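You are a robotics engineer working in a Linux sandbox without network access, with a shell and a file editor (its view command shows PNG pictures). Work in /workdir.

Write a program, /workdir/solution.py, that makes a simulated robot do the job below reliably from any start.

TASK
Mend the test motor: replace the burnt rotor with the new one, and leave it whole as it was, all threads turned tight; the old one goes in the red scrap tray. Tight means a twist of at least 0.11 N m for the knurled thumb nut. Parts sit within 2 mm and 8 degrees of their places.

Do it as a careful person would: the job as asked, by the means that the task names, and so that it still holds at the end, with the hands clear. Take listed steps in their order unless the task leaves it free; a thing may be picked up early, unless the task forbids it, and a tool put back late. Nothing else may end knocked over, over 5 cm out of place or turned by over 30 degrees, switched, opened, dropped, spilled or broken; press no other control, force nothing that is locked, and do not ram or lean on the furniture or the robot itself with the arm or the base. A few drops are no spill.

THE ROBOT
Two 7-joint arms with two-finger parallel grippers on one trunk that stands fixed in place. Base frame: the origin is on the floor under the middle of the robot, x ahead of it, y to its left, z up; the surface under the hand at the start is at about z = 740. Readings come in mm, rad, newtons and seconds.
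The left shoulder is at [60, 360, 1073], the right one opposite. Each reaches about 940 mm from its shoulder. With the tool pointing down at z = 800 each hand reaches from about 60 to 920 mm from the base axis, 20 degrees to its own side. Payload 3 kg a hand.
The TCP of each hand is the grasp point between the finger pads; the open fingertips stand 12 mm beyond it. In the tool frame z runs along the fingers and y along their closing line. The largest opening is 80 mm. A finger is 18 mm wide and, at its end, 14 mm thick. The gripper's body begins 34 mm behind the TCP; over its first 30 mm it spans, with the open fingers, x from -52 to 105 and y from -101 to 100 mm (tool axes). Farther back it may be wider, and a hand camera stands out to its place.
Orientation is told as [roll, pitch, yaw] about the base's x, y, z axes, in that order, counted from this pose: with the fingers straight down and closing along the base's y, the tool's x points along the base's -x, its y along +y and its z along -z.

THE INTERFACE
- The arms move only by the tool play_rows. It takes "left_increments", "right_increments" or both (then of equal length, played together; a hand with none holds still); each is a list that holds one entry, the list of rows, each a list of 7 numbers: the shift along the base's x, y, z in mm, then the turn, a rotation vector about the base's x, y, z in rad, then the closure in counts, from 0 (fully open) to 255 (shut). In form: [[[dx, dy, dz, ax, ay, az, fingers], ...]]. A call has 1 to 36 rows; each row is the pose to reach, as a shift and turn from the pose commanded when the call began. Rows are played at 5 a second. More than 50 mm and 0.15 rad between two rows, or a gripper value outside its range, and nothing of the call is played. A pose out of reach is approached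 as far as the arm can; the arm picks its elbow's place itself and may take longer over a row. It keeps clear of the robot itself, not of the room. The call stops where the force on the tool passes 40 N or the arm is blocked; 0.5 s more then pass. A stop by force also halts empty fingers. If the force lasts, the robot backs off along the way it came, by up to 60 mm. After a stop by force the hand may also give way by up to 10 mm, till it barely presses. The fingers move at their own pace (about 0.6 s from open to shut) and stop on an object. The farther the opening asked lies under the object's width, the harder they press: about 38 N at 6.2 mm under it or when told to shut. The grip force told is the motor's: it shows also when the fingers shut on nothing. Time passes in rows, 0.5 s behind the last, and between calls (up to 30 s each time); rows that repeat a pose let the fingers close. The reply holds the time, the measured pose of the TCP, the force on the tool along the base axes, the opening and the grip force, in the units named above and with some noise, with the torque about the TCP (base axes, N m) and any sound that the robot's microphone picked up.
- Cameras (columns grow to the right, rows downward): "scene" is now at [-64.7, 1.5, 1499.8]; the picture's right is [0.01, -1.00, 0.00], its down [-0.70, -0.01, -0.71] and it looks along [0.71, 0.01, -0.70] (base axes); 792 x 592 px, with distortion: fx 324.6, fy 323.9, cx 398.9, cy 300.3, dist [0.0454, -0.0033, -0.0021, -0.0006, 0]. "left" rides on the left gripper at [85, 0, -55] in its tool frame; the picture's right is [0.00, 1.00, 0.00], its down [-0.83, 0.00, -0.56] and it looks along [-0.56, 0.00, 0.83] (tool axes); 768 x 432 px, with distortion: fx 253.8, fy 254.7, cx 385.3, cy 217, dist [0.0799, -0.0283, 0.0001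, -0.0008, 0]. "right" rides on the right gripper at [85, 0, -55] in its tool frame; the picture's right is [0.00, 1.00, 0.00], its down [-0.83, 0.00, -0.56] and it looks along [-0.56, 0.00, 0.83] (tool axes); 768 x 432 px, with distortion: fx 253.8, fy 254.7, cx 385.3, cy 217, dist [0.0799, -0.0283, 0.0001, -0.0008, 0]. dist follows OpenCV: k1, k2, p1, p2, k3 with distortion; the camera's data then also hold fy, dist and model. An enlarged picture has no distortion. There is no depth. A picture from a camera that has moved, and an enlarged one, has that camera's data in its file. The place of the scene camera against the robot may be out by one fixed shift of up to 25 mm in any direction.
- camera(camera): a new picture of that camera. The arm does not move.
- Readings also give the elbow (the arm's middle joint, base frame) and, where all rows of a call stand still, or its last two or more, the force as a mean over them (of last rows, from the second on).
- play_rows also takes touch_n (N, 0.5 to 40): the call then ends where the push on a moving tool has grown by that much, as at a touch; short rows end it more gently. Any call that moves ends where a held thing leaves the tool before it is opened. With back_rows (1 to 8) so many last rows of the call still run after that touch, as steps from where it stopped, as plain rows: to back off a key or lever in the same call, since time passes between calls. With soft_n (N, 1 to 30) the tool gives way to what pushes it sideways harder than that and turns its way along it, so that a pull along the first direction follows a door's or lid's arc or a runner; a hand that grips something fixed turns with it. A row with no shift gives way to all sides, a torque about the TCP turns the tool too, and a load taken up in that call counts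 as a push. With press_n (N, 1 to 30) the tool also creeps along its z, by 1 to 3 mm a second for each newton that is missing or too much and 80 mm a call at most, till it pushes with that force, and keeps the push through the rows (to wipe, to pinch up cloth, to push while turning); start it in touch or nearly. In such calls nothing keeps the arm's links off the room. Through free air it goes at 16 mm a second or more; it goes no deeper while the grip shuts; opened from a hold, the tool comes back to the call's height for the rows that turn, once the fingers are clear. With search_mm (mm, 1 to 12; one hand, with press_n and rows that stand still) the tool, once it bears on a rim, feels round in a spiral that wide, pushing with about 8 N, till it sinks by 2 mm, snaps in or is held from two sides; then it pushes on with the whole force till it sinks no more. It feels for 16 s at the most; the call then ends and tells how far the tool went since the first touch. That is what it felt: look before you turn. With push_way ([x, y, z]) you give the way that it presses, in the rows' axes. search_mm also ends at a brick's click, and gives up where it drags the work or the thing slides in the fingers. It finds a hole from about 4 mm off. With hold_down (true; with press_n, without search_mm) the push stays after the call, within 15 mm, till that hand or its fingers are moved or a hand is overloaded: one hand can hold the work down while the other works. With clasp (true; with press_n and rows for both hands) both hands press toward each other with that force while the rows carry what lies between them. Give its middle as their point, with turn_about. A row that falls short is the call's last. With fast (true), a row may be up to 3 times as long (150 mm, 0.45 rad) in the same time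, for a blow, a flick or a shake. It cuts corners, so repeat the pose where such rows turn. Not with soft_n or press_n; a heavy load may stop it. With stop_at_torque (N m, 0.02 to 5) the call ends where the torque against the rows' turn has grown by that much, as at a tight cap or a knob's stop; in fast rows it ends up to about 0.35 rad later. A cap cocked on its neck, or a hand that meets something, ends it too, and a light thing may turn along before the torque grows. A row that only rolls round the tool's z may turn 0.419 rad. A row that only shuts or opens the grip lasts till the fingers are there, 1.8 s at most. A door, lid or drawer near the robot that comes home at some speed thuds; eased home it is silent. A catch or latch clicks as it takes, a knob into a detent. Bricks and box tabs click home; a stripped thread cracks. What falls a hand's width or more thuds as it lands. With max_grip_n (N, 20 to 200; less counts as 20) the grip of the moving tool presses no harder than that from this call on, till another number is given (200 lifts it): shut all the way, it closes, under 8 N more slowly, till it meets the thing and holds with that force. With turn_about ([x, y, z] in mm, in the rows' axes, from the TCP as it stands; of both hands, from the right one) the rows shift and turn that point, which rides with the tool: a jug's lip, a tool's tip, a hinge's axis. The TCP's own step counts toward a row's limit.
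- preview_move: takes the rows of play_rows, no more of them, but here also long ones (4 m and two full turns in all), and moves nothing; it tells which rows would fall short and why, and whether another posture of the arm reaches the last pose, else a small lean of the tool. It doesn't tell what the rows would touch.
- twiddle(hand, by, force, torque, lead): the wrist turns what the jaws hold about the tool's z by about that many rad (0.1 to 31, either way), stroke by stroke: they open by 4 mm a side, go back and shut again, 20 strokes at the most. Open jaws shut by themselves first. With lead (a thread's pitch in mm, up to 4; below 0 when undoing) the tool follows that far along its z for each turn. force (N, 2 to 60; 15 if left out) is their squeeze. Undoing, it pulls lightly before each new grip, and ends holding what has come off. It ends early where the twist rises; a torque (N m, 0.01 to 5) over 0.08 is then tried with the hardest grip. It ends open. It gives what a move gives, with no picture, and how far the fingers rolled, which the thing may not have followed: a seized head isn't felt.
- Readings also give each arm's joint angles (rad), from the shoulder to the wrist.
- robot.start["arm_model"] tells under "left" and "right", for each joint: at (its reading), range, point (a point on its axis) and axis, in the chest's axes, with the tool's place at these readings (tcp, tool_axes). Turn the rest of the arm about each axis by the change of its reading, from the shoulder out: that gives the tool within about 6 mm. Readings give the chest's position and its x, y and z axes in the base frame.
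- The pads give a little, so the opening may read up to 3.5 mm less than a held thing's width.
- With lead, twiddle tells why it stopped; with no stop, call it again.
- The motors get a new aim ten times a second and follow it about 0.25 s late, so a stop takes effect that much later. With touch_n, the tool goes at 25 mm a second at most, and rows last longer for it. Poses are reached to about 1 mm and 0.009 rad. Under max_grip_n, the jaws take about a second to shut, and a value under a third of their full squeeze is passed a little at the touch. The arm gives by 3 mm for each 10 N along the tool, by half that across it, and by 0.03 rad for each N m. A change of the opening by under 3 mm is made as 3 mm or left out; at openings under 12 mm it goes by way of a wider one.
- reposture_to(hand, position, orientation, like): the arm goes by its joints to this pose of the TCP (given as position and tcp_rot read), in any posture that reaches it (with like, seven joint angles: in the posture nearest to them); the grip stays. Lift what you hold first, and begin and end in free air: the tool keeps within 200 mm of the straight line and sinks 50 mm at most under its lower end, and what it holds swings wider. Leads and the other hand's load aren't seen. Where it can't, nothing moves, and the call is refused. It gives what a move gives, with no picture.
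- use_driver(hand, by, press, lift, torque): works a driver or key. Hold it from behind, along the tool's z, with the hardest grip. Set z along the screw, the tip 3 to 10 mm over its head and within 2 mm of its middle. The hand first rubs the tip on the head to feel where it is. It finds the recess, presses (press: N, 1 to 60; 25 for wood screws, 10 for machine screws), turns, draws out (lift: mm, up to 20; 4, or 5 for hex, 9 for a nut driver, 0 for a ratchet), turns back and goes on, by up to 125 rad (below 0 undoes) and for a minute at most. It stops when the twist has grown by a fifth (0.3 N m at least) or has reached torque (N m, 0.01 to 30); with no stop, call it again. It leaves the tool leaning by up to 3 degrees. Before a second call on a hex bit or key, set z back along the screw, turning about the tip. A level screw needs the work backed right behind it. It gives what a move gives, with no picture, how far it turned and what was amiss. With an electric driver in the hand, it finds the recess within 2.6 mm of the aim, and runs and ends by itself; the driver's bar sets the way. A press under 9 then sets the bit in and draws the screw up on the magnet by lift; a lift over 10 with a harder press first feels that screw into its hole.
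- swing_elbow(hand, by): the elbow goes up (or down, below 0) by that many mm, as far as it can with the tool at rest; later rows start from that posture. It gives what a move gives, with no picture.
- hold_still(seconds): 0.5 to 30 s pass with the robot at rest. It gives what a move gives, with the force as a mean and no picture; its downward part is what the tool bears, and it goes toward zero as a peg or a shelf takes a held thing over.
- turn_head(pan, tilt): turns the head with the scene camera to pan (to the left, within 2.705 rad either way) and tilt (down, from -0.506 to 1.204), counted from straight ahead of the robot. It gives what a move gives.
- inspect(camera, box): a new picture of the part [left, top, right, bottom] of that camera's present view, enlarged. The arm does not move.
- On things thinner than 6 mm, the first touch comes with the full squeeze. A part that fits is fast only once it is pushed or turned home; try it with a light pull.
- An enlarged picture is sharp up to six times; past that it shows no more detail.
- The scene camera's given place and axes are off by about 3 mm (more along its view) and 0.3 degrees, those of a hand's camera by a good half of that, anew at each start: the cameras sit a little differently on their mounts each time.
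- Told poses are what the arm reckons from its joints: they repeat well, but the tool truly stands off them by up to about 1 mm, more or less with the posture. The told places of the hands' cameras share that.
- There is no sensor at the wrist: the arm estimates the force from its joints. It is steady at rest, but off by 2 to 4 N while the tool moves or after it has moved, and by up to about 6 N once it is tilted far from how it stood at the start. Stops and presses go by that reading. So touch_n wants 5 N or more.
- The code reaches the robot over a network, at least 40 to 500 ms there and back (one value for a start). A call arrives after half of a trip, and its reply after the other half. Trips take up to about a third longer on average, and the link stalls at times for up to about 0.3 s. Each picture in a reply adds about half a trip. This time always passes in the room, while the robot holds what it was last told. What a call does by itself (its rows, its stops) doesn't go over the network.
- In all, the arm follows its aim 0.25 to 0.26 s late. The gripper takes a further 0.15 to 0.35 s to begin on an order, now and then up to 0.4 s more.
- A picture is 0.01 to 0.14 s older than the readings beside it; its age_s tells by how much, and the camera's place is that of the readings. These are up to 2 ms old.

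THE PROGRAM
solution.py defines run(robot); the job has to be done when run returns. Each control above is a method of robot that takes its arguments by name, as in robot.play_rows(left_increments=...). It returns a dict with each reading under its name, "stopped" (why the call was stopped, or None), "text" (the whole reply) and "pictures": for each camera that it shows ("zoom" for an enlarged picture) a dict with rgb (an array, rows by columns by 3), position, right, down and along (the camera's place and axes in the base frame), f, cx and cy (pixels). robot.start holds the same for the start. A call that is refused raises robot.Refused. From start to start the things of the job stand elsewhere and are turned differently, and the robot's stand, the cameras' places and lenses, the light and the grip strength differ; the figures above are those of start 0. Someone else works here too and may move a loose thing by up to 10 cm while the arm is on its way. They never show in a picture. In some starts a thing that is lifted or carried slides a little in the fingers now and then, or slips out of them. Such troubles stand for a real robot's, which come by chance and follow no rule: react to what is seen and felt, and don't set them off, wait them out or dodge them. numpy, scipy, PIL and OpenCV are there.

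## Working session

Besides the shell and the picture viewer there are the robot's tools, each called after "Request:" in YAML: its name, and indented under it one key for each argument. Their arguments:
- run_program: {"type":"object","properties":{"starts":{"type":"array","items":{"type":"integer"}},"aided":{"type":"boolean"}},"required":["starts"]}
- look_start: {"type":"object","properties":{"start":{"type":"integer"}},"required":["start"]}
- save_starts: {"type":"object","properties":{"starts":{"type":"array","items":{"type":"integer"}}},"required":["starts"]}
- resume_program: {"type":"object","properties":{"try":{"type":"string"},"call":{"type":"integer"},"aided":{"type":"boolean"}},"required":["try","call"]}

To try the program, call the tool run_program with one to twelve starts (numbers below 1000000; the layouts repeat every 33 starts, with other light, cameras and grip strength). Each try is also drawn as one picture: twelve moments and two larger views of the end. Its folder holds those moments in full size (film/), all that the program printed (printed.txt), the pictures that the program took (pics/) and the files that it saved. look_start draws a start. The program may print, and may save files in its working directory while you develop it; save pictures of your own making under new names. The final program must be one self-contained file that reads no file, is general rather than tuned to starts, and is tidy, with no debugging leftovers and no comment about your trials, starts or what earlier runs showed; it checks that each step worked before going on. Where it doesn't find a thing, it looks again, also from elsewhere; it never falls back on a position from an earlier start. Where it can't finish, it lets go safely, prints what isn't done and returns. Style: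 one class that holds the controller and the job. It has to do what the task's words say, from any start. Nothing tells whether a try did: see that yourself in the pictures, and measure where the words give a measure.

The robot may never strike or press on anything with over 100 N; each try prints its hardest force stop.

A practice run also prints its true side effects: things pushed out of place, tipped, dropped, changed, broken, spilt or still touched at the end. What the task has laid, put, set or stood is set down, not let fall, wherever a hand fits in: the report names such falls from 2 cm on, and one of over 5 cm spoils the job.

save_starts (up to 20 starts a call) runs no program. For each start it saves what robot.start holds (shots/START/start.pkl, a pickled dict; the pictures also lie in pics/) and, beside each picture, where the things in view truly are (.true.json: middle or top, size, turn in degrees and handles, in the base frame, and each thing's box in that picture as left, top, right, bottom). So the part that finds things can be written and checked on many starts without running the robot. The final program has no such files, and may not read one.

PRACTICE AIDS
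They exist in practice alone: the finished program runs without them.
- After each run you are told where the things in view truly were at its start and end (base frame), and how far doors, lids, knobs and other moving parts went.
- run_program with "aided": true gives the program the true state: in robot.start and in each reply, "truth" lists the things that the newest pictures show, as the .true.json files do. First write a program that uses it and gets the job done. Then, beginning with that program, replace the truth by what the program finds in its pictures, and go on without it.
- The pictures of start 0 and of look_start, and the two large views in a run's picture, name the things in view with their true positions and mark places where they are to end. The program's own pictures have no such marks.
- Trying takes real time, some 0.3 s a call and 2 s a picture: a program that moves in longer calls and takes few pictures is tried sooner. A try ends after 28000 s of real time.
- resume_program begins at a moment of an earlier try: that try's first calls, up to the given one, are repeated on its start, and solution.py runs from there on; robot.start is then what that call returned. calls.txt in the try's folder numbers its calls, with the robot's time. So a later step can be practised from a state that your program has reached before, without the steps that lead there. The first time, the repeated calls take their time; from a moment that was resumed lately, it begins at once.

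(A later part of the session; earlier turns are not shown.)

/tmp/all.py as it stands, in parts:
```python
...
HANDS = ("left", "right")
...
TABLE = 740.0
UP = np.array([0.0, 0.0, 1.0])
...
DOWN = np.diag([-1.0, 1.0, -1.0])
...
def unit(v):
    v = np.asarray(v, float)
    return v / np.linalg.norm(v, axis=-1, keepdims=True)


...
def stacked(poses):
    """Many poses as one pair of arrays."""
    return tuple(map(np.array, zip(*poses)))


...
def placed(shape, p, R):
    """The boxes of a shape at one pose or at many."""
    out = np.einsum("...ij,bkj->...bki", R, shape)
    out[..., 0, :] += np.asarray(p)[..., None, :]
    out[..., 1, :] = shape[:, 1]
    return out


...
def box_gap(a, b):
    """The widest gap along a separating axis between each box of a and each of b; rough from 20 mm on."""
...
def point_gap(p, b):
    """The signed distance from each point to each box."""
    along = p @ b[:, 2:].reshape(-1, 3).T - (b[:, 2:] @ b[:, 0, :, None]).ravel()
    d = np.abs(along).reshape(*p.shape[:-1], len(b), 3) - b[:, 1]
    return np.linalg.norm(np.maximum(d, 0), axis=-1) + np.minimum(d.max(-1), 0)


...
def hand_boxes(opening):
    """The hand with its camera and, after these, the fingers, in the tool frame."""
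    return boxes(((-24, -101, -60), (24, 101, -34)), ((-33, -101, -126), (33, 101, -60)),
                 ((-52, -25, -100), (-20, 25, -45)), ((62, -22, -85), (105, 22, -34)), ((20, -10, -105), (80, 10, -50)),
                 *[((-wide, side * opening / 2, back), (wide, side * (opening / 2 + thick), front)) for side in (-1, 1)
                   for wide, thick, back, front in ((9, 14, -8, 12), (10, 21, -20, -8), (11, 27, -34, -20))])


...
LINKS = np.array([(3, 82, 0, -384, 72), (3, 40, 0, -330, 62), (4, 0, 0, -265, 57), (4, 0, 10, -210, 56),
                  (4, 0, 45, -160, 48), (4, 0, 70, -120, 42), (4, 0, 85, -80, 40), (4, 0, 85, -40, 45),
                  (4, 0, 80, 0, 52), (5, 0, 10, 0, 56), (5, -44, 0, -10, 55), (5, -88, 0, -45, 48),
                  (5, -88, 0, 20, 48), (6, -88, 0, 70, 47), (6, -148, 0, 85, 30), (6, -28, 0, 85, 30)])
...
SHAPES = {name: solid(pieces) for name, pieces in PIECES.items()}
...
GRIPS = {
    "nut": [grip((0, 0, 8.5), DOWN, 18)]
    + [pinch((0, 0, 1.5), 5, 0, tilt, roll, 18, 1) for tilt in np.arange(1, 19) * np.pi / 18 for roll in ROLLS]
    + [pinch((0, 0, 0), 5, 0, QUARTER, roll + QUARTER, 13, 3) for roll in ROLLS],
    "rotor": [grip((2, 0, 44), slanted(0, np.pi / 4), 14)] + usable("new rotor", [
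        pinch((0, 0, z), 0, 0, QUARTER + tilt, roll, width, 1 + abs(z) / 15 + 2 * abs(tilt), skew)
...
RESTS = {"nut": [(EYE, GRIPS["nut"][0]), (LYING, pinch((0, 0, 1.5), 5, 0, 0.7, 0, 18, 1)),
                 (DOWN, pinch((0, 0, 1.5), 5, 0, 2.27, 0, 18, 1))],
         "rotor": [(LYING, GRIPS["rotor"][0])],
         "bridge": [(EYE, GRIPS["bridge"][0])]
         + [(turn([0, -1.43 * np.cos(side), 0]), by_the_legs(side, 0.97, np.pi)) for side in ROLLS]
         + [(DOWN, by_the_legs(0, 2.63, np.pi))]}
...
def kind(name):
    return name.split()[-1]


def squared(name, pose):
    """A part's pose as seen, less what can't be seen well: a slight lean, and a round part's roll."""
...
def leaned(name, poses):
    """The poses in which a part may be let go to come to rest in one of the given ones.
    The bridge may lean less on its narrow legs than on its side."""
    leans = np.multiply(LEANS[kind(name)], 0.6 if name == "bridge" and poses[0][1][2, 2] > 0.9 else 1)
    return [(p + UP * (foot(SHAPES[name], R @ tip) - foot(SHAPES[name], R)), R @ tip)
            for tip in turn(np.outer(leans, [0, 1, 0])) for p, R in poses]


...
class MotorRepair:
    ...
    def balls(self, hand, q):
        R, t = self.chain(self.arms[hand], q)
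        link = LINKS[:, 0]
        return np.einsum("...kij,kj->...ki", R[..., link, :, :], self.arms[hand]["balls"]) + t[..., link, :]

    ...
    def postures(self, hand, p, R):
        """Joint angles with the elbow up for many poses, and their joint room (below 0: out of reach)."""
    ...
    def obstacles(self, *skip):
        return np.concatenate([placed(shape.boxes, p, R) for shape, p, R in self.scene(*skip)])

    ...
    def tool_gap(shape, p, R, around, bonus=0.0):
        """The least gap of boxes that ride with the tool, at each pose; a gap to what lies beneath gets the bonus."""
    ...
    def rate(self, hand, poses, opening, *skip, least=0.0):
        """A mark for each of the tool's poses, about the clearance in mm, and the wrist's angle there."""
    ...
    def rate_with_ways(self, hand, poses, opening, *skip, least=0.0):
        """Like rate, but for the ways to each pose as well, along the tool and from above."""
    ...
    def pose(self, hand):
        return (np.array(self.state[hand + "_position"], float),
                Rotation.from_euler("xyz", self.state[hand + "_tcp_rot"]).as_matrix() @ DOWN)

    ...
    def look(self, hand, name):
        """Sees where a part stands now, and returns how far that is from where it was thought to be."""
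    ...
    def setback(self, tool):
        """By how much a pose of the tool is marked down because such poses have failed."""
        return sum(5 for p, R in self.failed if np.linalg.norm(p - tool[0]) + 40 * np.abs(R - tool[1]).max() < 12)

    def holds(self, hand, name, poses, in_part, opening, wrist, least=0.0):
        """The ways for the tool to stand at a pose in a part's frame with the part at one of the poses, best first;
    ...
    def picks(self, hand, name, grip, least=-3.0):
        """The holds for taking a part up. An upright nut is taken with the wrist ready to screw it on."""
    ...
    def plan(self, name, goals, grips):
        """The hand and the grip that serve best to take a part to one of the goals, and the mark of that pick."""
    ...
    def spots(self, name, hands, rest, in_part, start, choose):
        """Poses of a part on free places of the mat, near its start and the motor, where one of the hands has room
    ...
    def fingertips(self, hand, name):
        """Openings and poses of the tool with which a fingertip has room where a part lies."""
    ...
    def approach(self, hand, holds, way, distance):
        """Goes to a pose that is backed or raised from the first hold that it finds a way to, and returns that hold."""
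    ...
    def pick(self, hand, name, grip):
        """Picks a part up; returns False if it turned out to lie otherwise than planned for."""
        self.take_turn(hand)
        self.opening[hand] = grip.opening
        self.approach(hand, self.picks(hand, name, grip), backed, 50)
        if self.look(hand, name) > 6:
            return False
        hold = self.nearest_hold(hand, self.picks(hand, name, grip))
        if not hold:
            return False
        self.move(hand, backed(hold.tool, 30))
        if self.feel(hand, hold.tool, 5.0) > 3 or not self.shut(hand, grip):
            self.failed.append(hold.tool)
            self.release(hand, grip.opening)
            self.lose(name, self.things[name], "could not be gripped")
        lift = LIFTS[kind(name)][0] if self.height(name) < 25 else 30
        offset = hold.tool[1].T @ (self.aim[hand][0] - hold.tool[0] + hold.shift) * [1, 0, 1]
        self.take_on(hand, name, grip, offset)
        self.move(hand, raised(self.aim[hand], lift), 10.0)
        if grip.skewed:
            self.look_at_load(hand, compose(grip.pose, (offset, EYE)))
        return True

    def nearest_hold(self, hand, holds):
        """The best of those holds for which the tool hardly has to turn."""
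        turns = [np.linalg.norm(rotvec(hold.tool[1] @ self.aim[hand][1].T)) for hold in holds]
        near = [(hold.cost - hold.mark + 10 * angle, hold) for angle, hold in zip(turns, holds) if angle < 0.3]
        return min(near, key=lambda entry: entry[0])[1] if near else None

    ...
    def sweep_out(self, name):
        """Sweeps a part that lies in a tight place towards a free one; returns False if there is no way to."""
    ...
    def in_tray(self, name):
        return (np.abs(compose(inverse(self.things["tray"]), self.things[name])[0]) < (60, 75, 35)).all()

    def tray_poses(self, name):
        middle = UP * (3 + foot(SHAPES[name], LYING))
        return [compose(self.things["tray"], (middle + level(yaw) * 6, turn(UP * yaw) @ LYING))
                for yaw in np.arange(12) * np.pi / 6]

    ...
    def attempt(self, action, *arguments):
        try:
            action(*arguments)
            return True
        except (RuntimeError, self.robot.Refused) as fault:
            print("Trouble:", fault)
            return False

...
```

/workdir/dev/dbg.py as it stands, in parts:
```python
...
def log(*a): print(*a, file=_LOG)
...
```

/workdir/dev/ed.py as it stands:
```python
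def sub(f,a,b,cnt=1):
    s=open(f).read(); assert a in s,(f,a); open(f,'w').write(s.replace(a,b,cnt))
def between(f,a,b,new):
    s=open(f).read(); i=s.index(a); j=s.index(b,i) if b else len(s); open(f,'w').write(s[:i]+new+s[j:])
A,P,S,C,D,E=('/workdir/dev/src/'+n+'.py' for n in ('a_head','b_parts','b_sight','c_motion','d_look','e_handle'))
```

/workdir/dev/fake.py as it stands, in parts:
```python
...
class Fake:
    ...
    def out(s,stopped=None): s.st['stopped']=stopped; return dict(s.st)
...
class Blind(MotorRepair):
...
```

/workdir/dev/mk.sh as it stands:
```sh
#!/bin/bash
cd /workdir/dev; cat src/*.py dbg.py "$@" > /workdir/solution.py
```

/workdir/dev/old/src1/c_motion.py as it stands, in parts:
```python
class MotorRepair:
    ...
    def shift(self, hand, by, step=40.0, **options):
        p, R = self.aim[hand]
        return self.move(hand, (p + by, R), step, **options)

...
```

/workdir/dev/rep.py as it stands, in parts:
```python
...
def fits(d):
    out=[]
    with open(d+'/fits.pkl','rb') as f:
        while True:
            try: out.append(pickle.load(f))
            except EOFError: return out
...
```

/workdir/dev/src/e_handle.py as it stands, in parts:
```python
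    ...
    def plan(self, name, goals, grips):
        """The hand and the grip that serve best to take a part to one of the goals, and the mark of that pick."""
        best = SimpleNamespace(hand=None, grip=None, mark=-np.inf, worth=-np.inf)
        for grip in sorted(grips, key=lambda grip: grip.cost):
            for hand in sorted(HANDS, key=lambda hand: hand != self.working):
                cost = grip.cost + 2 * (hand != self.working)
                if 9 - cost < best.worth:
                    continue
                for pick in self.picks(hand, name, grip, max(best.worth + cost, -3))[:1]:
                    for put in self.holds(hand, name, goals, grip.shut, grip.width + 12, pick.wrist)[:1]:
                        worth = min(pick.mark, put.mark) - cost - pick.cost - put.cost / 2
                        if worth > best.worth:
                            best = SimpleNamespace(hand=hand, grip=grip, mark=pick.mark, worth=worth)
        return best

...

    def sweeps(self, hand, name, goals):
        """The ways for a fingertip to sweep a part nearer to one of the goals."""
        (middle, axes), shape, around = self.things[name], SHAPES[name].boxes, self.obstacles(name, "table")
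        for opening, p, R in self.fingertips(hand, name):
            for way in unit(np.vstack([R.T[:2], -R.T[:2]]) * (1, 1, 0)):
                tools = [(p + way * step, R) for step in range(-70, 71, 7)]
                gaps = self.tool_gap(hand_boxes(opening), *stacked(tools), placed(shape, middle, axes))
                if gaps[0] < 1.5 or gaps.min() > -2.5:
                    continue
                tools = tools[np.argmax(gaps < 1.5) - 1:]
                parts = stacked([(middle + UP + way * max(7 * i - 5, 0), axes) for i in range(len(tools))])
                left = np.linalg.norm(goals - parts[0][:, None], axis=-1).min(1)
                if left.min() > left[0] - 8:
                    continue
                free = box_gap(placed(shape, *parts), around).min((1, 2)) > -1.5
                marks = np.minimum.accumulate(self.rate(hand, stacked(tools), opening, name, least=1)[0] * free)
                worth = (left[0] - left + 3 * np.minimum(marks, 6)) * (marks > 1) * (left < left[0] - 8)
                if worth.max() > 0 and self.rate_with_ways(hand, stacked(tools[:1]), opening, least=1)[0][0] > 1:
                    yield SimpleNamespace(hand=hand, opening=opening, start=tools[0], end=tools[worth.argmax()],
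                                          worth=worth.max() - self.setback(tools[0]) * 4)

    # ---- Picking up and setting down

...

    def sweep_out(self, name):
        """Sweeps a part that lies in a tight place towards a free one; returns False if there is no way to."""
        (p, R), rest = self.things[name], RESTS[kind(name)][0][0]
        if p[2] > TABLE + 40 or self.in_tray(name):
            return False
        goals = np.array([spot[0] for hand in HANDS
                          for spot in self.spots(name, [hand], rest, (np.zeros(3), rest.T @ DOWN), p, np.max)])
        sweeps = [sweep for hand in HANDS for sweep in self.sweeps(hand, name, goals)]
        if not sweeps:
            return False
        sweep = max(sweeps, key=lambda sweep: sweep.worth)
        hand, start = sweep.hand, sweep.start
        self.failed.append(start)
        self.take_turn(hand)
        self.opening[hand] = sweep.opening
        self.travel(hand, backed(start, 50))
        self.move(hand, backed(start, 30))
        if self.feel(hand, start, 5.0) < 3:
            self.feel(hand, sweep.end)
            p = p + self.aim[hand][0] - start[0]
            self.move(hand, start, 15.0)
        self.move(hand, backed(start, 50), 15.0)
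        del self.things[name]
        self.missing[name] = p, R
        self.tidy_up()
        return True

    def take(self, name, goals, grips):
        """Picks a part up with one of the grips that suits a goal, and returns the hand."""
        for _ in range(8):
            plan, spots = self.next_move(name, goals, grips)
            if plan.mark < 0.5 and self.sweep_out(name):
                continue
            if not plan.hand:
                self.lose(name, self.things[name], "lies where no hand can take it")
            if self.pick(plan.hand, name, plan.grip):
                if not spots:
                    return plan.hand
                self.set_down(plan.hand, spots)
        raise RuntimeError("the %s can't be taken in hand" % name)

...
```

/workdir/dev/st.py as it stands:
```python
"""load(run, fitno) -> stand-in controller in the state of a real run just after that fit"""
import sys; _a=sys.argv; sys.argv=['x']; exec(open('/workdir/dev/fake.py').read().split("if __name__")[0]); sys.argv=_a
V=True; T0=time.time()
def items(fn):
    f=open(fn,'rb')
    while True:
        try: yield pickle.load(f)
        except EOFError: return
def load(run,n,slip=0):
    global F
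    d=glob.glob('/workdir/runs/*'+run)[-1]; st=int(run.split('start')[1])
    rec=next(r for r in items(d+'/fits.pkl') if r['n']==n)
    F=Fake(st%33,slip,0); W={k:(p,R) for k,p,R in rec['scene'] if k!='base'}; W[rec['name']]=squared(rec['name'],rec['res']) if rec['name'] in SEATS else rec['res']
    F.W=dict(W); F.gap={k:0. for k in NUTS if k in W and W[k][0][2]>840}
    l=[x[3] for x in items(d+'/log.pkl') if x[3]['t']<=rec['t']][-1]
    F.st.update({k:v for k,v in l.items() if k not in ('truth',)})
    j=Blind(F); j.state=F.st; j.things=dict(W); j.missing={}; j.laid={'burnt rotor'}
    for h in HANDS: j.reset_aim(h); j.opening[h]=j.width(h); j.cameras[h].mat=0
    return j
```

```bash
cd /workdir/dev; export OMP_NUM_THREADS=1; grep -n "fit.*look new rotor" ../runs/038_start147/log.txt | cut -c1-200 | sed -n '14,16p'; cat > /tmp/g1.py <<'EOF'
exec(open('/workdir/dev/st.py').read())
n=int(_a[1])
j=load('038_start147',n); name='new rotor'; print(j.things[name][0], j.things[name][1][:,2])
def best(pose):
    j.things[name]=pose; out=[]
    for h in HANDS:
        for g in GRIPS['rotor']:
            for p in j.picks(h,name,g)[:1]: out.append((round(float(p.mark),1),h,round(g.cost,1),g.pose[0].round(0).tolist()))
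    return sorted(out,reverse=True)[:3]
p,R=j.things[name]
for dy in (0,20,40,60,80,120,-30,-60,-90,-110,-130,-150,-170):
    t=time.time(); print(dy,best((p+[0,dy,0],R)),round(time.time()-t,1),flush=True)
EOF
python3 /tmp/g1.py $(grep "fit.*look new rotor" ../runs/038_start147/log.txt | sed -n '14p' | sed 's/ *fit\([0-9]*\).*/\1/')
```

```text
389:  fit235 look new rotor q 0.63 at [683.6 110.8 753.9] z [-0.09  1.   -0.02] moved [-0.9 -0.2 -0.3] [-0.02  0.   -0.  ] ERR [-0.9 -0.1 -0.2] tilt 90
390:  fit236 look new rotor q 0.19 at [689.9 111.6 754.3] z [-0.11  0.99 -0.01] moved [-3.7  0.6  0.1] [-0.01 -0.    0.02] ERR [5.2 0.7 0.3] tilt 90
391:  fit237 look new rotor q 0.05 at [700.6 119.4 754.2] z [-0.09  1.    0.  ] moved [ 0.4 -0.7 -0. ] [ 0.  0. -0.] ERR [16.   8.5  0.2] tilt 90
[683.6 110.8 753.9] [-0.1  1.  -0. ]
0 [(-1.3, 'left', np.float64(5.9), [0.0, 0.0, -42.0])] 0.7
20 [(2.7, 'left', np.float64(4.3), [0.0, 0.0, -42.0]), (1.4, 'left', np.float64(5.9), [0.0, 0.0, -42.0]), (0.4, 'left', np.float64(5.9), [0.0, 0.0, -42.0])] 0.8
40 [(3.0, 'left', np.float64(3.8), [0.0, 0.0, -42.0]), (2.4, 'left', np.float64(5.4), [0.0, 0.0, -42.0]), (1.1, 'left', np.float64(3.8), [0.0, 0.0, -42.0])] 0.9
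60 [(1.9, 'left', np.float64(4.3), [0.0, 0.0, -42.0]), (-0.4, 'left', np.float64(4.3), [0.0, 0.0, -42.0]), (-2.4, 'left', np.float64(3.8), [0.0, 0.0, -42.0])] 1.2
80 [(-1.9, 'left', np.float64(4.3), [0.0, 0.0, -42.0])] 0.9
120 [] 0.7
-30 [(4.2, 'left', np.float64(5.9), [0.0, 0.0, 50.0]), (1.8, 'left', np.float64(5.9), [0.0, 0.0, 50.0]), (-2.4, 'left', np.float64(4.3), [0.0, 0.0, 50.0])] 0.8
-60 [(3.1, 'left', np.float64(4.3), [0.0, 0.0, 50.0]), (3.1, 'left', np.float64(4.3), [0.0, 0.0, 50.0]), (1.7, 'left', np.float64(5.9), [0.0, 0.0, 50.0])] 0.8
-90 [(-1.2, 'right', np.float64(5.9), [0.0, 0.0, -42.0]), (-1.2, 'right', np.float64(5.9), [0.0, 0.0, -42.0]), (-2.8, 'right', np.float64(6.5), [0.0, 0.0, -42.0])] 0.8
-110 [(2.1, 'right', np.float64(4.3), [0.0, 0.0, -42.0]), (2.1, 'right', np.float64(4.3), [0.0, 0.0, -42.0]), (-2.0, 'right', np.float64(5.9), [0.0, 0.0, -42.0])] 0.8
-130 [(5.3, 'right', np.float64(5.9), [0.0, 0.0, -42.0]), (3.1, 'right', np.float64(3.8), [0.0, 0.0, -42.0]), (3.1, 'right', np.float64(3.8), [0.0, 0.0, -42.0])] 1.1
-150 [(6.7, 'right', np.float64(5.9), [0.0, 0.0, -42.0]), (2.2, 'right', np.float64(3.8), [0.0, 0.0, -42.0]), (2.2, 'right', np.float64(3.8), [0.0, 0.0, -42.0])] 1.0
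-170 [(5.8, 'right', np.float64(5.9), [0.0, 0.0, -42.0]), (3.1, 'right', np.float64(6.0), [0.0, 0.0, -42.0]), (3.1, 'right', np.float64(6.0), [0.0, 0.0, -42.0])] 1.0
```

```bash
cd /workdir/dev; export OMP_NUM_THREADS=1; cat > /tmp/g2.py <<'EOF'
exec(open('/workdir/dev/st.py').read())
j=load('038_start147',235); L=[x for x in items('/workdir/runs/038_start147/log.pkl')]
ar=placed(SHAPES['leaflet'].boxes,*j.things['leaflet'])
for n,c,k,l in L:
    if 128<=n<=135 or 145<=n<=151:
        q=np.array(l['left_joint angles']); j.state=l; p,R=j.pose('left'); q0=j.postures('left',p[None],R[None])[0][0]
        g=point_gap(j.balls('left',q),ar).min(-1)-LINKS[:,4]; g0=point_gap(j.balls('left',q0),ar).min(-1)-LINKS[:,4]
        print(n,p,np.round(q,2).tolist(),'actual %.1f ball %d'%(g.min(),g.argmin()),'model %.1f'%g0.min(),j.balls('left',q)[g.argmin()],'leant' in l['text'])
# all runs: least gaps
for d in sorted(glob.glob('/workdir/runs/03[5-8]_*')):
    rec=[r for r in items(d+'/fits.pkl') if r['who']=='look']
    if not rec: continue
    pose=next((p,R) for k,p,R in rec[0]['scene'] if isinstance(k,str) and k=='leaflet'); ar=placed(SHAPES['leaflet'].boxes,*pose)
    st=int(d.split('start')[1]); j=Blind(Fake(st%33,0,0)); best=(99,)
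    for n,c,k,l in items(d+'/log.pkl'):
        for h in HANDS:
            g=point_gap(j.balls(h,np.array(l[h+'_joint angles'])),ar).min(-1)-LINKS[:,4]; best=min(best,(round(float(g.min()),1),n,int(g.argmin())))
    if best[0]<12: print(d[-12:],best)
EOF
python3 /tmp/g2.py
```

```text
128 [690.9 188.9 818.8] [0.12, 0.72, 0.12, 1.68, 0.17, 0.87, -1.26] actual 83.7 ball 9 model 84.3 [ 636.4  224.7 1033.9] False
129 [683.4 208.7 818.1] [-0.19, 0.68, 0.42, 1.87, -0.2, 0.62, -2.83] actual 32.4 ball 8 model 44.3 [ 576.2  189.8 1030.5] False
130 [683.8 205.  798.8] [-0.18, 0.72, 0.41, 1.86, -0.21, 0.59, -2.83] actual 21.6 ball 8 model 34.1 [ 575.3  188.  1010.4] False
131 [684.1 200.7 769.7] [-0.15, 0.79, 0.39, 1.83, -0.23, 0.55, -2.81] actual 7.1 ball 8 model 19.8 [575.4 186.  981.4] False
132 [683.9 140.4 770.9] [-0.03, 0.82, 0.37, 1.77, -0.22, 0.56, -2.74] actual 1.0 ball 8 model 16.5 [571.2 133.4 980.7] True
133 [682.9 123.3 769.9] [-0.01, 0.83, 0.37, 1.75, -0.22, 0.57, -2.71] actual -1.2 ball 8 model 14.1 [569.9 119.4 979.7] True
134 [684.3 201.  768.2] [-0.15, 0.79, 0.38, 1.83, -0.23, 0.55, -2.82] actual 6.2 ball 8 model 19.3 [575.4 185.3 979.6] False
135 [683.6 208.9 819.4] [-0.19, 0.68, 0.42, 1.87, -0.21, 0.62, -2.83] actual 31.7 ball 8 model 43.7 [ 575.   189.9 1031.2] False
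145 [669.  147.4 819.8] [0.07, 0.76, 0.32, 1.62, -0.3, 1.03, -2.36] actual 47.8 ball 7 model 48.5 [ 565.9  110.3 1067.7] False
146 [664.7 149.2 799.9] [0.08, 0.79, 0.31, 1.63, -0.32, 0.99, -2.35] actual 33.6 ball 7 model 34.9 [ 562.3  112.3 1049.2] False
147 [660.  152.6 770.7] [0.08, 0.83, 0.3, 1.64, -0.33, 0.94, -2.34] actual 15.9 ball 8 model 18.4 [583.4 106.3 991.7] False
148 [674.8  94.  770.7] [0.17, 0.93, 0.31, 1.45, -0.33, 1.03, -2.29] actual 24.1 ball 6 model 23.3 [ 546.8   82.5 1047.4] False
149 [677.1  84.9 770.5] [0.18, 0.95, 0.32, 1.42, -0.33, 1.04, -2.28] actual 25.0 ball 6 model 23.5 [ 548.6   75.  1047. ] False
150 [659.1 152.9 770.5] [0.07, 0.83, 0.31, 1.65, -0.34, 0.93, -2.34] actual 15.3 ball 8 model 17.0 [582.4 107.4 992.2] False
151 [668.1 147.1 819.1] [0.06, 0.76, 0.34, 1.62, -0.32, 1.02, -2.35] actual 46.5 ball 7 model 47.0 [ 564.2  110.6 1067.6] False
035_start124 (-7.9, 112, 5)
035_start125 (3.3, 109, 3)
035_start131 (8.5, 142, 8)
036_start141 (8.3, 119, 3)
037_start149 (9.8, 133, 0)
038_start147 (-1.2, 133, 8)
038_start157 (3.5, 113, 5)
038_start158 (5.4, 110, 3)
038_start164 (8.6, 120, 5)
```

```bash
cd /workdir/dev; export OMP_NUM_THREADS=1; cat > /tmp/g3.py <<'EOF'
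exec(open('/workdir/dev/st.py').read())
for run,c0 in (('035_start124',112),('035_start125',109),('038_start157',113),('038_start158',110),('038_start164',120)):
    d='/workdir/runs/'+run
    rec=[r for r in items(d+'/fits.pkl') if r['who']=='look']
    pose=next((p,R) for k,p,R in rec[0]['scene'] if isinstance(k,str) and k=='leaflet'); ar=placed(SHAPES['leaflet'].boxes,*pose)
    st=int(d.split('start')[1]); j=Blind(Fake(st%33,0,0)); print(run,pose[0])
    txt=open(d+'/log.txt').read().split('\n')
    for n,c,k,l in items(d+'/log.pkl'):
        if c0-5<=n<=c0+1:
            h=k.get('hand') or ('left' if 'left_increments' in k else 'right')
            q=np.array(l[h+'_joint angles']); j.state=l; p,R=j.pose(h); q0=j.postures(h,p[None],R[None])[0][0]
            g=point_gap(j.balls(h,q),ar).min(-1)-LINKS[:,4]; g0=point_gap(j.balls(h,q0),ar).min(-1)-LINKS[:,4]
            print(' ',n,next(t for t in txt if t.startswith('  #%d '%n)).split()[2],h,p,np.round(q,2).tolist(),'actual %.1f ball %d'%(g.min(),g.argmin()),'model %.1f'%g0.min(),l[h+'_wrist_force'])
EOF
python3 /tmp/g3.py
```

```text
035_start124 [ 611.5 -149.9  740.1]
  108 travel<approach right [691.  186.9 817.3] [0.52, 1.13, 0.26, 1.1, 0.21, 0.56, -2.91] actual 23.3 ball 6 model 33.1 [-1.3, -1.0, -0.8]
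  110 set_down<scrap right [688.7 187.  798.1] [0.53, 1.14, 0.25, 1.15, 0.2, 0.43, -2.92] actual 1.5 ball 6 model 9.3 [-0.2, -1.9, -0.6]
  111 feel<set_down right [689.7 187.1 785.8] [0.53, 1.18, 0.26, 1.13, 0.2, 0.42, -2.92] actual -6.5 ball 5 model 2.4 [-2.3, -1.7, 1.6]
  112 jaws<release right [689.6 187.2 784.4] [0.53, 1.18, 0.26, 1.12, 0.2, 0.42, -2.92] actual -7.9 ball 5 model 1.1 [-1.1, -1.4, 0.6]
  113 release<set_down right [681.7 163.1 828.1] [0.47, 1.01, 0.29, 1.34, 0.2, 0.39, -2.93] actual 11.2 ball 7 model 15.9 [-0.6, -0.1, -0.7]
035_start125 [ 632.  -109.3  740.2]
  104 travel<approach right [743.5 138.  857.6] [0.46, 1.11, 0.22, 1.01, 0.26, 0.69, -2.99] actual 64.3 ball 3 model 67.2 [-2.0, -0.2, -2.7]
  106 travel<approach right [742.3 138.8 817.2] [0.46, 1.2, 0.23, 0.96, 0.25, 0.66, -3.0] actual 31.7 ball 3 model 34.1 [-1.6, 1.6, -0.8]
  108 set_down<scrap right [742.4 140.  798.4] [0.47, 1.25, 0.24, 0.91, 0.24, 0.66, -3.01] actual 14.8 ball 3 model 16.5 [-1.3, 1.9, 0.8]
  109 feel<set_down right [743.2 139.9 786.2] [0.47, 1.28, 0.24, 0.89, 0.24, 0.65, -3.02] actual 3.3 ball 3 model 4.9 [-3.2, -1.2, 1.2]
  110 jaws<release right [743.3 140.  786.2] [0.47, 1.28, 0.24, 0.89, 0.24, 0.65, -3.02] actual 3.5 ball 3 model 4.8 [-2.4, -0.7, 0.0]
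038_start157 [ 612.9 -146.8  740.2]
  108 travel<approach right [694.2 188.7 857.8] [0.6, 1.06, 0.12, 1.1, 0.36, 0.63, -2.96] actual 53.9 ball 9 model 54.2 [-0.8, -0.4, -0.4]
  109 travel<approach right [692.5 188.4 817.5] [0.6, 1.13, 0.14, 1.08, 0.36, 0.58, -2.98] actual 28.4 ball 6 model 32.0 [0.2, -1.4, -0.6]
  111 set_down<scrap right [691.6 188.4 799.3] [0.6, 1.17, 0.15, 1.05, 0.35, 0.57, -2.98] actual 14.6 ball 5 model 17.1 [-1.5, -0.2, 0.1]
  112 feel<set_down right [691.4 188.  787.9] [0.59, 1.19, 0.16, 1.04, 0.35, 0.55, -3.0] actual 4.6 ball 5 model 7.8 [-2.2, 0.3, 3.3]
  113 jaws<release right [691.5 187.9 786.7] [0.6, 1.2, 0.15, 1.03, 0.35, 0.56, -2.99] actual 3.5 ball 5 model 6.2 [-1.2, -0.1, 0.8]
  114 release<set_down right [685.8 164.8 830.6] [0.57, 1.02, 0.15, 1.25, 0.4, 0.53, -3.03] actual 32.4 ball 9 model 33.2 [-0.9, 0.9, 0.7]
038_start158 [ 631.7 -106.8  740.1]
  106 travel<approach right [741.8 138.6 817.3] [0.46, 1.2, 0.23, 0.96, 0.25, 0.66, -3.01] actual 32.1 ball 3 model 34.7 [0.6, 2.0, -1.2]
  108 set_down<scrap right [741.4 138.5 800.5] [0.46, 1.23, 0.24, 0.94, 0.25, 0.65, -3.01] actual 18.7 ball 3 model 20.4 [-1.1, -1.3, -0.8]
  109 feel<set_down right [741.7 138.9 787.5] [0.46, 1.27, 0.24, 0.92, 0.24, 0.64, -3.02] actual 6.6 ball 3 model 8.3 [-1.8, -0.8, 0.8]
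  110 jaws<release right [741.4 138.7 786. ] [0.46, 1.27, 0.24, 0.91, 0.24, 0.64, -3.02] actual 5.4 ball 3 model 7.2 [-1.5, -0.5, 0.0]
  111 release<set_down right [735.9 115.3 830.1] [0.4, 1.08, 0.26, 1.15, 0.26, 0.6, -3.05] actual 56.4 ball 4 model 60.6 [-0.7, 1.2, -1.4]
038_start164 [ 658.6 -142.   740. ]
  116 travel<sweep_out left [820.6 123.2 814.5] [0.37, 1.11, -0.12, 1.01, 0.18, 0.94, -0.87] actual 69.9 ball 5 model 73.5 [-0.8, 0.0, 0.6]
  117 travel<sweep_out left [830.9  95.8 811.9] [0.39, 1.17, -0.09, 0.92, 0.04, 0.91, -1.24] actual 47.2 ball 5 model 48.3 [-0.4, -0.2, -0.1]
  118 sweep_out<take left [833.7  94.6 793.1] [0.38, 1.23, -0.09, 0.85, 0.04, 0.92, -1.23] actual 37.6 ball 4 model 40.3 [1.4, -0.3, 0.4]
  119 feel<sweep_out left [838.8  95.1 763.5] [0.37, 1.37, -0.08, 0.67, 0.04, 0.96, -1.23] actual 23.4 ball 4 model 27.2 [-0.3, 0.4, -0.9]
  120 feel<sweep_out left [790.1  95.3 763.6] [0.44, 1.09, -0.12, 1.21, 0.08, 0.71, -1.23] actual 8.6 ball 5 model 11.5 [0.0, -1.6, -0.2]
  121 sweep_out<take left [838.   95.3 763. ] [0.38, 1.37, -0.11, 0.68, 0.07, 0.96, -1.24] actual 22.0 ball 4 model 27.0 [-0.9, -0.9, -0.2]
```

```bash
cd /workdir/dev; export OMP_NUM_THREADS=1; grep -n "^== \| pick " ../runs/038_start157/log.txt | sed -n 1,12p | cut -c1-120; cat > /tmp/g4.py <<'EOF'
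exec(open('/workdir/dev/st.py').read())
for run in ('038_start157','038_start158','035_start124'):
    d='/workdir/runs/'+run
    n=[r['n'] for r in items(d+'/fits.pkl') if r['who']=='look' and r['name']=='bridge' and r['q']>.5 and r['res'][0][2]<800][0]
    j=load(run,n); name='burnt rotor'; j.laid=set(); j.working='right'
    goals=leaned(name,j.tray_poses(name)); print(run)
    for g in GRIPS['rotor']:
        for h in HANDS:
            for pick in j.picks(h,name,g)[:1]:
                for put in j.holds(h,name,goals,g.shut,g.width+12,pick.wrist)[:1]:
                    if g.cost<4: print(' ',h,g.pose[0],round(g.cost,1),'pick %.1f %.1f put %.1f %.1f'%(pick.mark,pick.cost,put.mark,put.cost),put.number,put.tool[0])
EOF
python3 /tmp/g4.py
```

```text
80:== 23.8 unscrew left nut cpu 12
151:== 133.6 unscrew right nut cpu 14
222:== 237.7 clear_away bridge cpu 17
223: pick right bridge cost 0.0 [0. 0. 0.] [ 0.  0. -1.]
263:== 262.0 scrap burnt rotor cpu 19
264: pick right burnt rotor cost 0.0 [ 2.  0. 44.] [-0.71  0.   -0.71]
358:== 306.5 scrap burnt rotor cpu 29
359:== 306.5 install new rotor cpu 29
360: pick right new rotor cost 0.0 [ 2.  0. 44.] [-0.71  0.   -0.71]
454:== 369.4 install bridge cpu 32
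455: pick right bridge cost 0.0 [0. 0. 0.] [ 0.  0. -1.]
516:== 402.2 straighten stator cpu 35
038_start157
  left [ 2.  0. 44.] 0.0 pick 2.7 0.5 put 12.0 4.0 21 [721.2 240.1 776.2]
  right [ 2.  0. 44.] 0.0 pick 2.7 0.1 put 2.4 2.9 25 [694.4 188.  787.8]
038_start158
  left [ 2.  0. 44.] 0.0 pick 2.7 0.5 put 12.0 3.6 15 [771.  192.1 776.2]
  right [ 2.  0. 44.] 0.0 pick 2.7 0.1 put 1.8 4.0 31 [744.  139.8 787.8]
035_start124
  left [ 2.  0. 44.] 0.0 pick 2.7 0.5 put 12.0 3.7 15 [719.1 239.1 776.1]
  right [ 2.  0. 44.] 0.0 pick 2.7 0.1 put 2.9 3.4 31 [692.1 186.8 787.7]
```

```bash
cd /workdir/dev; export OMP_NUM_THREADS=1; python3 - <<'EOF'
from ed import *
sub(E,"""                        worth = min(pick.mark, put.mark) - cost - pick.cost - put.cost / 2
""","""                        worth = min(pick.mark, put.mark) - max(8 - put.mark, 0) - cost - pick.cost - put.cost / 2
""")
between(E,"    def sweeps(self, hand, name, goals):","    # ---- Picking up and setting down",'''    def sweeps(self, hand, name):
        """The ways for a fingertip to sweep a part along, each with the part's shift and a mark for the room."""
        (middle, axes), shape, around = self.things[name], SHAPES[name].boxes, self.obstacles(name, "table")
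        for opening, p, R in self.fingertips(hand, name):
            for way in unit(np.vstack([R.T[:2], -R.T[:2]]) * (1, 1, 0)):
                tools = [(p + way * step, R) for step in range(-70, 71, 7)]
                gaps = self.tool_gap(hand_boxes(opening), *stacked(tools), placed(shape, middle, axes))
                if gaps[0] < 1.5 or gaps.min() > -2.5:
                    continue
                tools = tools[np.argmax(gaps < 1.5) - 1:]
                shifts = np.outer(np.maximum(7 * np.arange(len(tools)) - 5, 0), way)
                parts = stacked([(middle + UP + shift, axes) for shift in shifts])
                free = box_gap(placed(shape, *parts), around).min((1, 2)) > -1.5
                if free[:3].all() and self.rate_with_ways(hand, stacked(tools[:1]), opening, least=1)[0][0] > 1:
                    marks = np.minimum.accumulate(self.rate(hand, stacked(tools), opening, name, least=1)[0] * free)
                    for i in np.flatnonzero(marks > 1)[2:]:
                        yield SimpleNamespace(hand=hand, opening=opening, start=tools[0], end=tools[i], shift=shifts[i],
                                              mark=min(marks[i], 6) - self.setback(tools[0]))

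    def ease(self, name, shift):
        """The best mark that a pick would have if the part were shifted."""
        p, R = self.things[name]
        self.things[name], best = (p + shift, R), -3.0
        for grip, hand in ((grip, hand) for grip in GRIPS[kind(name)] for hand in HANDS if best < 6):
            best = max([best] + [pick.mark for pick in self.picks(hand, name, grip, best)])
        self.things[name] = p, R
        return min(best, 6)

    def best_sweep(self, name):
        """The sweep after which a part is best to be gripped, and nearest to a free place; None if there is none."""
        p, rest = self.things[name][0], RESTS[kind(name)][0][0]
        goals = np.array([spot[0] for hand in HANDS
                          for spot in self.spots(name, [hand], rest, (np.zeros(3), rest.T @ DOWN), p, np.max)])
        sweeps = sorted((sweep for hand in HANDS for sweep in self.sweeps(hand, name)), key=lambda sweep: sweep.mark)
        sweeps = {tuple(np.round(sweep.shift / 18)): sweep for sweep in sweeps}.values()
        for sweep in sweeps:
            sweep.ease = self.ease(name, sweep.shift)
            sweep.worth = 2 * sweep.ease + sweep.mark - np.linalg.norm(goals - p - sweep.shift, axis=1).min() / 15
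        return max(sweeps, key=lambda sweep: sweep.worth, default=None)

''')
between(E,"    def sweep_out(self, name):","        hand, start = sweep.hand, sweep.start",'''    def sweep_out(self, name, mark):
        """Sweeps a part out of a tight place; returns False unless that promises a pick with a better mark."""
        p, R = self.things[name]
        sweep = p[2] < TABLE + 40 and not self.in_tray(name) and self.best_sweep(name)
        if not sweep or sweep.ease < mark + 1.5:
            return False
''')
sub(E,"self.sweep_out(name):","self.sweep_out(name, plan.mark):")
EOF
cat > /tmp/g5.py <<'EOF'
exec(open('/workdir/dev/st.py').read())
d='/workdir/runs/038_start147'
n=int(_a[1]) if _a[1]!='last' else [r['n'] for r in items(d+'/fits.pkl') if r['name']=='new rotor' and r['q']>.55 and r['res'][0][2]<756 and r['res'][1][2,2]**2<.001][-1]
j=load('038_start147',n); name='new rotor'; print(j.things[name][0], j.things[name][1][:,2])
_b=j.best_sweep
def b(name):
    t=time.time(); s=_b(name); print('sweep',s and (s.hand,s.shift,s.mark,s.ease),time.time()-t); return s
j.best_sweep=b
for i in range(4):
    if j.attempt(j.tidy_up) and j.attempt(j.install,name): print('done'); break
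EOF
(python3 /tmp/g5.py 235 > /tmp/o1.txt 2>&1 &); python3 /tmp/g5.py last; sleep 20; cat /tmp/o1.txt
```

```text
[678.   -0.1 754.2] [ 0.6  0.8 -0. ]
sweep ('right', array([11.8, 49.6, -0. ]), np.float64(2.5986976963235655), np.float64(0.22977437381010848)) 11.339859008789062
  sweep right [659.8 -84.3 780.4] [672.1 -32.7 780.4]
  pick left new rotor cost 5.0 [690.2  52.3 754.2] [ 0.6  0.8 -0. ] mark [2.8] t 574 17
   !! touch left motor -2.0 [695.8  60.9 759.3] holding None
   !! touch left leaflet -1.0 [695.8  60.9 759.3] holding new rotor
   !! touch left motor -2.0 [695.8  60.9 759.3] holding new rotor
   !! touch left motor -1.4 [695.8  60.9 789.3] holding new rotor
   !! touch left motor -1.5 [604.7 368.6 789.2] holding new rotor
  set left new rotor [599.8 360.1 754. ] t 600 18
  pick left new rotor cost 0.0 [599.8 360.1 754. ] [0.5 0.9 0. ] mark [11.1] t 600 18
done
```

```bash
sleep 30; cat /tmp/o1.txt; pgrep -af g5.py
```

```text
[683.6 110.8 753.9] [-0.1  1.  -0. ]
sweep ('left', array([  7.4, -29.1,  -0. ]), 6, 6) 19.08186650276184
  sweep left [657.6 219.6 770.6] [665.6 188.5 770.6]
  pick left new rotor cost 5.9 [690.   84.5 753.9] [-0.1  1.  -0. ] mark [7.7] t 356 28
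sweep ('right', array([16. ,  0.4, -0. ]), np.float64(4.3374072962833194), 6) 10.789253950119019
  sweep right [667.8 124.  780.4] [685.8 124.4 780.4]
  pick left new rotor cost 6.5 [709.7  85.3 754. ] [-0.1  1.  -0. ] mark [11.1] t 390 49
   !! touch left new rotor -2.4 [706.2 134.8 759.9] holding None
  set left new rotor [599.9 360.  753.8] t 416 49
  pick left new rotor cost 0.0 [599.9 360.  753.8] [-0.  1. -0.] mark [11.1] t 416 49
done
```

```bash
cd /workdir/dev; export OMP_NUM_THREADS=1; cat > /tmp/g6.py <<'EOF'
exec(open('/workdir/dev/st.py').read())
j=load('038_start147',235); name='new rotor'
R=j.things[name][1]; rng=np.random.default_rng(0)
g=[g for g in GRIPS['rotor'] if abs(g.cost-5.9)<.06 or abs(g.cost-5.93)<.06]
for k in range(8):
    j.things[name]=squared(name,(np.array([690,84.5,753.9])+rng.normal(0,.3,3),R))
    print(j.things[name][0],[(i,[(round(float(p.mark),1),round(float(p.shift[2]),1)) for p in j.picks('left',name,x)][:3]) for i,x in enumerate(g) if j.picks('left',name,x)])
EOF
python3 /tmp/g6.py
```

```text
[690.   84.5 754.1] [(9, [(7.7, 8.6)]), (11, [(4.1, 8.6)])]
[690.   84.3 754. ] [(9, [(7.7, 8.7)]), (11, [(4.1, 8.7)])]
[690.4  84.8 753.7] []
[689.6  84.3 753.9] [(9, [(7.8, 8.8)]), (11, [(4.0, 8.8)])]
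[689.3  84.4 753.5] []
[689.8  84.3 753.8] [(9, [(7.7, 8.9)]), (11, [(4.1, 8.9)])]
[690.1  84.8 753.9] [(9, [(7.7, 8.8)]), (11, [(4.2, 8.8)])]
[690.4  84.3 754. ] [(9, [(7.6, 8.7)]), (11, [(4.3, 8.7)])]
```

```bash
cd /workdir/dev; export OMP_NUM_THREADS=1; python3 - <<'EOF'
from ed import *
sub(E,"""        self.approach(hand, self.picks(hand, name, grip), backed, 50)
        if self.look(hand, name) > 6:
            return False
        hold = self.nearest_hold(hand, self.picks(hand, name, grip))
        if not hold:
            return False
""","""        planned = self.approach(hand, self.picks(hand, name, grip), backed, 50)
        off = self.look(hand, name)
        hold = self.nearest_hold(hand, self.picks(hand, name, grip))
        if off > (6 if hold else 2):
            return False
        hold = hold or planned
""")
EOF
(timeout 560 python3 fake.py > /tmp/f1.txt 2>&1 &); timeout 560 python3 fake.py -s 0.12 -r 1 > /tmp/f2.txt 2>&1; for f in /tmp/f1.txt /tmp/f2.txt; do grep -c " OK" $f; grep -c FAILED $f; done;  grep -v "OK\|^==\|mended" /tmp/f1.txt | head -20; grep "FAILED\|Not done\|Error" /tmp/f2.txt
```

```text
33
0
17
1
   !! touch right holder -1.4 [ 757.8 -126.9  761.6] holding new rotor
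Not done: tighten the left nut, tighten the right nut
    17 FAILED sim 451 cpu 158 pics 59 slips 1 worst (0.4, 'left nut', 380.8)
```

```bash
cd /workdir/dev; awk '/== start 17/{f=1} /== start 18/{f=0} f' /tmp/f2.txt | cut -c1-170; grep " OK" /tmp/f2.txt | cut -c1-100; cat dropmap.py | head -60
```

```text
== start 17
   ** slipped left nut [640.2 -82.1 749.1] [1. 0. 0.]
Trouble: the left nut has slipped from the fingers
Trouble: the left nut lies where no hand can take it
Trouble: the left nut lies where no hand can take it
Trouble: the left nut lies where no hand can take it
Trouble: the left nut lies where no hand can take it
Trouble: the left nut lies where no hand can take it
Trouble: the left nut lies where no hand can take it
Trouble: the left nut lies where no hand can take it
Not done: tighten the left nut, tighten the right nut
    17 FAILED sim 451 cpu 158 pics 59 slips 1 worst (0.4, 'left nut', 380.8)
    0 OK sim 590 cpu 11 pics 40 slips 0 worst (0.3, 'left nut', 409.2)
    1 OK sim 640 cpu 12 pics 45 slips 1 worst (-0.2, 'tray', 268.5)
    2 OK sim 696 cpu 37 pics 54 slips 1 worst (-1.4, 'holder', 240.8)
    3 OK sim 615 cpu 17 pics 40 slips 0 worst (0.3, 'right nut', 112.2)
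    4 OK sim 588 cpu 10 pics 41 slips 0 worst (-0.0, 'left nut', 21.0)
    5 OK sim 837 cpu 123 pics 73 slips 5 worst (-1.7, 'bridge', 453.4)
    6 OK sim 626 cpu 13 pics 41 slips 0 worst (-0.1, 'motor', 307.0)
    7 OK sim 691 cpu 29 pics 54 slips 2 worst (-5.8, 'leaflet', 394.4)
    8 OK sim 630 cpu 15 pics 45 slips 1 worst (0.4, 'tray', 268.4)
    9 OK sim 740 cpu 35 pics 63 slips 4 worst (-1.3, 'motor', 422.1)
    10 OK sim 614 cpu 12 pics 40 slips 0 worst (0.1, 'right nut', 499.9)
    11 OK sim 660 cpu 20 pics 50 slips 1 worst (-1.5, 'bridge', 355.8)
    12 OK sim 570 cpu 9 pics 37 slips 0 worst (0.0, 'left nut', 387.8)
    13 OK sim 592 cpu 12 pics 41 slips 0 worst (0.4, 'right nut', 532.7)
    14 OK sim 644 cpu 15 pics 45 slips 1 worst (0.2, 'left nut', 435.4)
    15 OK sim 616 cpu 12 pics 40 slips 0 worst (0.1, 'left nut', 435.3)
    16 OK sim 627 cpu 12 pics 41 slips 0 worst (-0.1, 'left nut', 372.6)
exec(open('/workdir/dev/st.py').read()); V=False
name=_a[1]; N=int(_a[2]); rng=np.random.default_rng(5); bad=[]
for i in range(N):
    st=int(rng.integers(33)); F=Fake(st,0,0); j=Blind(F); j.things={k:v for k,v in F.W.items() if k not in SEATS}; j.missing={}
    if 'nut' in name: j.things.update({k:F.W[k] for k in('bridge',)})
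    rests=[r for r,_ in RESTS[kind(name)]]; k=rng.integers(len(rests)); r=rests[k]; m=j.things['motor'][0]
    while True:
        R=turn(UP*rng.uniform(0,6.3))@r; q=np.append(m[:2]+rng.normal(0,70,2),740+foot(SHAPES[name],r))
        if 'nut' in name and (abs(q-m)[:2]<(44,57)).all(): q[2]+=8
        if box_gap(placed(SHAPES[name].boxes,q+UP*.3,R),j.obstacles('table')).min()>0: break
    j.things[name]=(q,R); t=time.time()
    try: p,sp=j.next_move(name,[j.seat(name)],[g for g in GRIPS[kind(name)] if g.cost<1]); res='mark %.1f'%p.mark
    except RuntimeError: res='NONE'; bad.append((st,name,q,R))
    if res=='NONE' or p.mark<0: print(i,'layout',st,'rest',k,(q-m).round(),'axis',R[:,2 if k or 'rotor' in name else 1],'leaflet',(j.things['leaflet'][0]-m)[:2].round(),res,round(time.time()-t),flush=True)
print(name,'none',len(bad),'of',N); pickle.dump(bad,open('/tmp/bad_%s.pkl'%kind(name),'wb'))
```

```bash
cd /workdir/dev; export OMP_NUM_THREADS=1; awk '/== .* install bridge/{print last; exit} /^  fit/{last=$0}' ../runs/038_start155/log.txt | cut -c1-150;  n=$(awk '/== .* install bridge/{print last; exit} /^  fit/{last=$1}' ../runs/038_start155/log.txt | sed 's/fit//'); python3 mkres.py 038_start155 $n "h=j.take('bridge',[j.seat('bridge')],GRIPS['bridge'][:1]); p,R=j.aim[h]; j.move(h,(p-UP*5, turn(R[:,0]*0.6)@R)); j.held[h]=None; j.jaws(h,70); j.move(h,raised(j.aim[h],80)); j.missing['bridge']=(p,EYE); step(j.install,'bridge')"
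```

```text
  fit256 look new rotor q 0.68 at [719.7 -20.6 792.7] z [ 0. -0.  1.] moved [ 0.   0.  -0.3] [ 0.  0. -0.] ERR [-0.3 -0.6  0.8] tilt 0
resume 038_start155 call 148
```

Request:
resume_program:
  try: "038_start155"
  call: 148
  aided: true

```text
start 155: the program ran to its end; ended at 538 s after 81 calls; force stops 0; side effects: none; picture: runs/039_start155/film.png
truly, at the start (base frame, mm): motor frame middle [720.0, -20.0, 798.0], turned 90.0 degrees; field stator middle [720.0, -20.0, 793.0], turned 90.0 degrees; new rotor middle [643.0, -132.0, 754.0], turned -77.0 degrees; bearing bridge middle [720.0, -20.0, 827.0], turned 90.0 degrees; knurled thumb nut middle [720.0, -53.0, 848.0], turned 90.0 degrees; knurled thumb nut middle [720.0, 13.0, 848.0], turned 90.0 degrees; burnt rotor middle [720.0, -20.0, 798.0], turned 90.0 degrees; red scrap tray top [720.0, 205.0, 743.0], turned 90.0 degrees; red scrap tray middle [720.0, 205.0, 760.0], turned 90.0 degrees; leaflet middle [482.0, -30.0, 873.0], turned 90.0 degrees; rotor holder middle [720.0, -200.0, 748.0], turned 90.0 degrees
truly, at the end (base frame, mm): motor frame middle [720.0, -20.0, 798.0], turned 90.0 degrees; field stator middle [720.0, -20.0, 793.0], turned 90.0 degrees; new rotor middle [720.0, -20.0, 798.0], turned -162.0 degrees; bearing bridge middle [721.0, -21.0, 827.0], turned 90.0 degrees; knurled thumb nut middle [810.0, -210.0, 746.0], turned -70.0 degrees; knurled thumb nut middle [810.0, -150.0, 746.0], turned -59.0 degrees; burnt rotor middle [713.0, 214.0, 758.0], turned -66.0 degrees; red scrap tray top [720.0, 205.0, 743.0], turned 90.0 degrees; rotor holder middle [720.0, -200.0, 748.0], turned 90.0 degrees; leaflet middle [482.0, -30.0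, 873.0], turned 90.0 degrees; red scrap tray middle [720.0, 205.0, 760.0], turned 90.0 degrees
Trouble at 408: the bridge has slipped from the fingers
done install bridge
```

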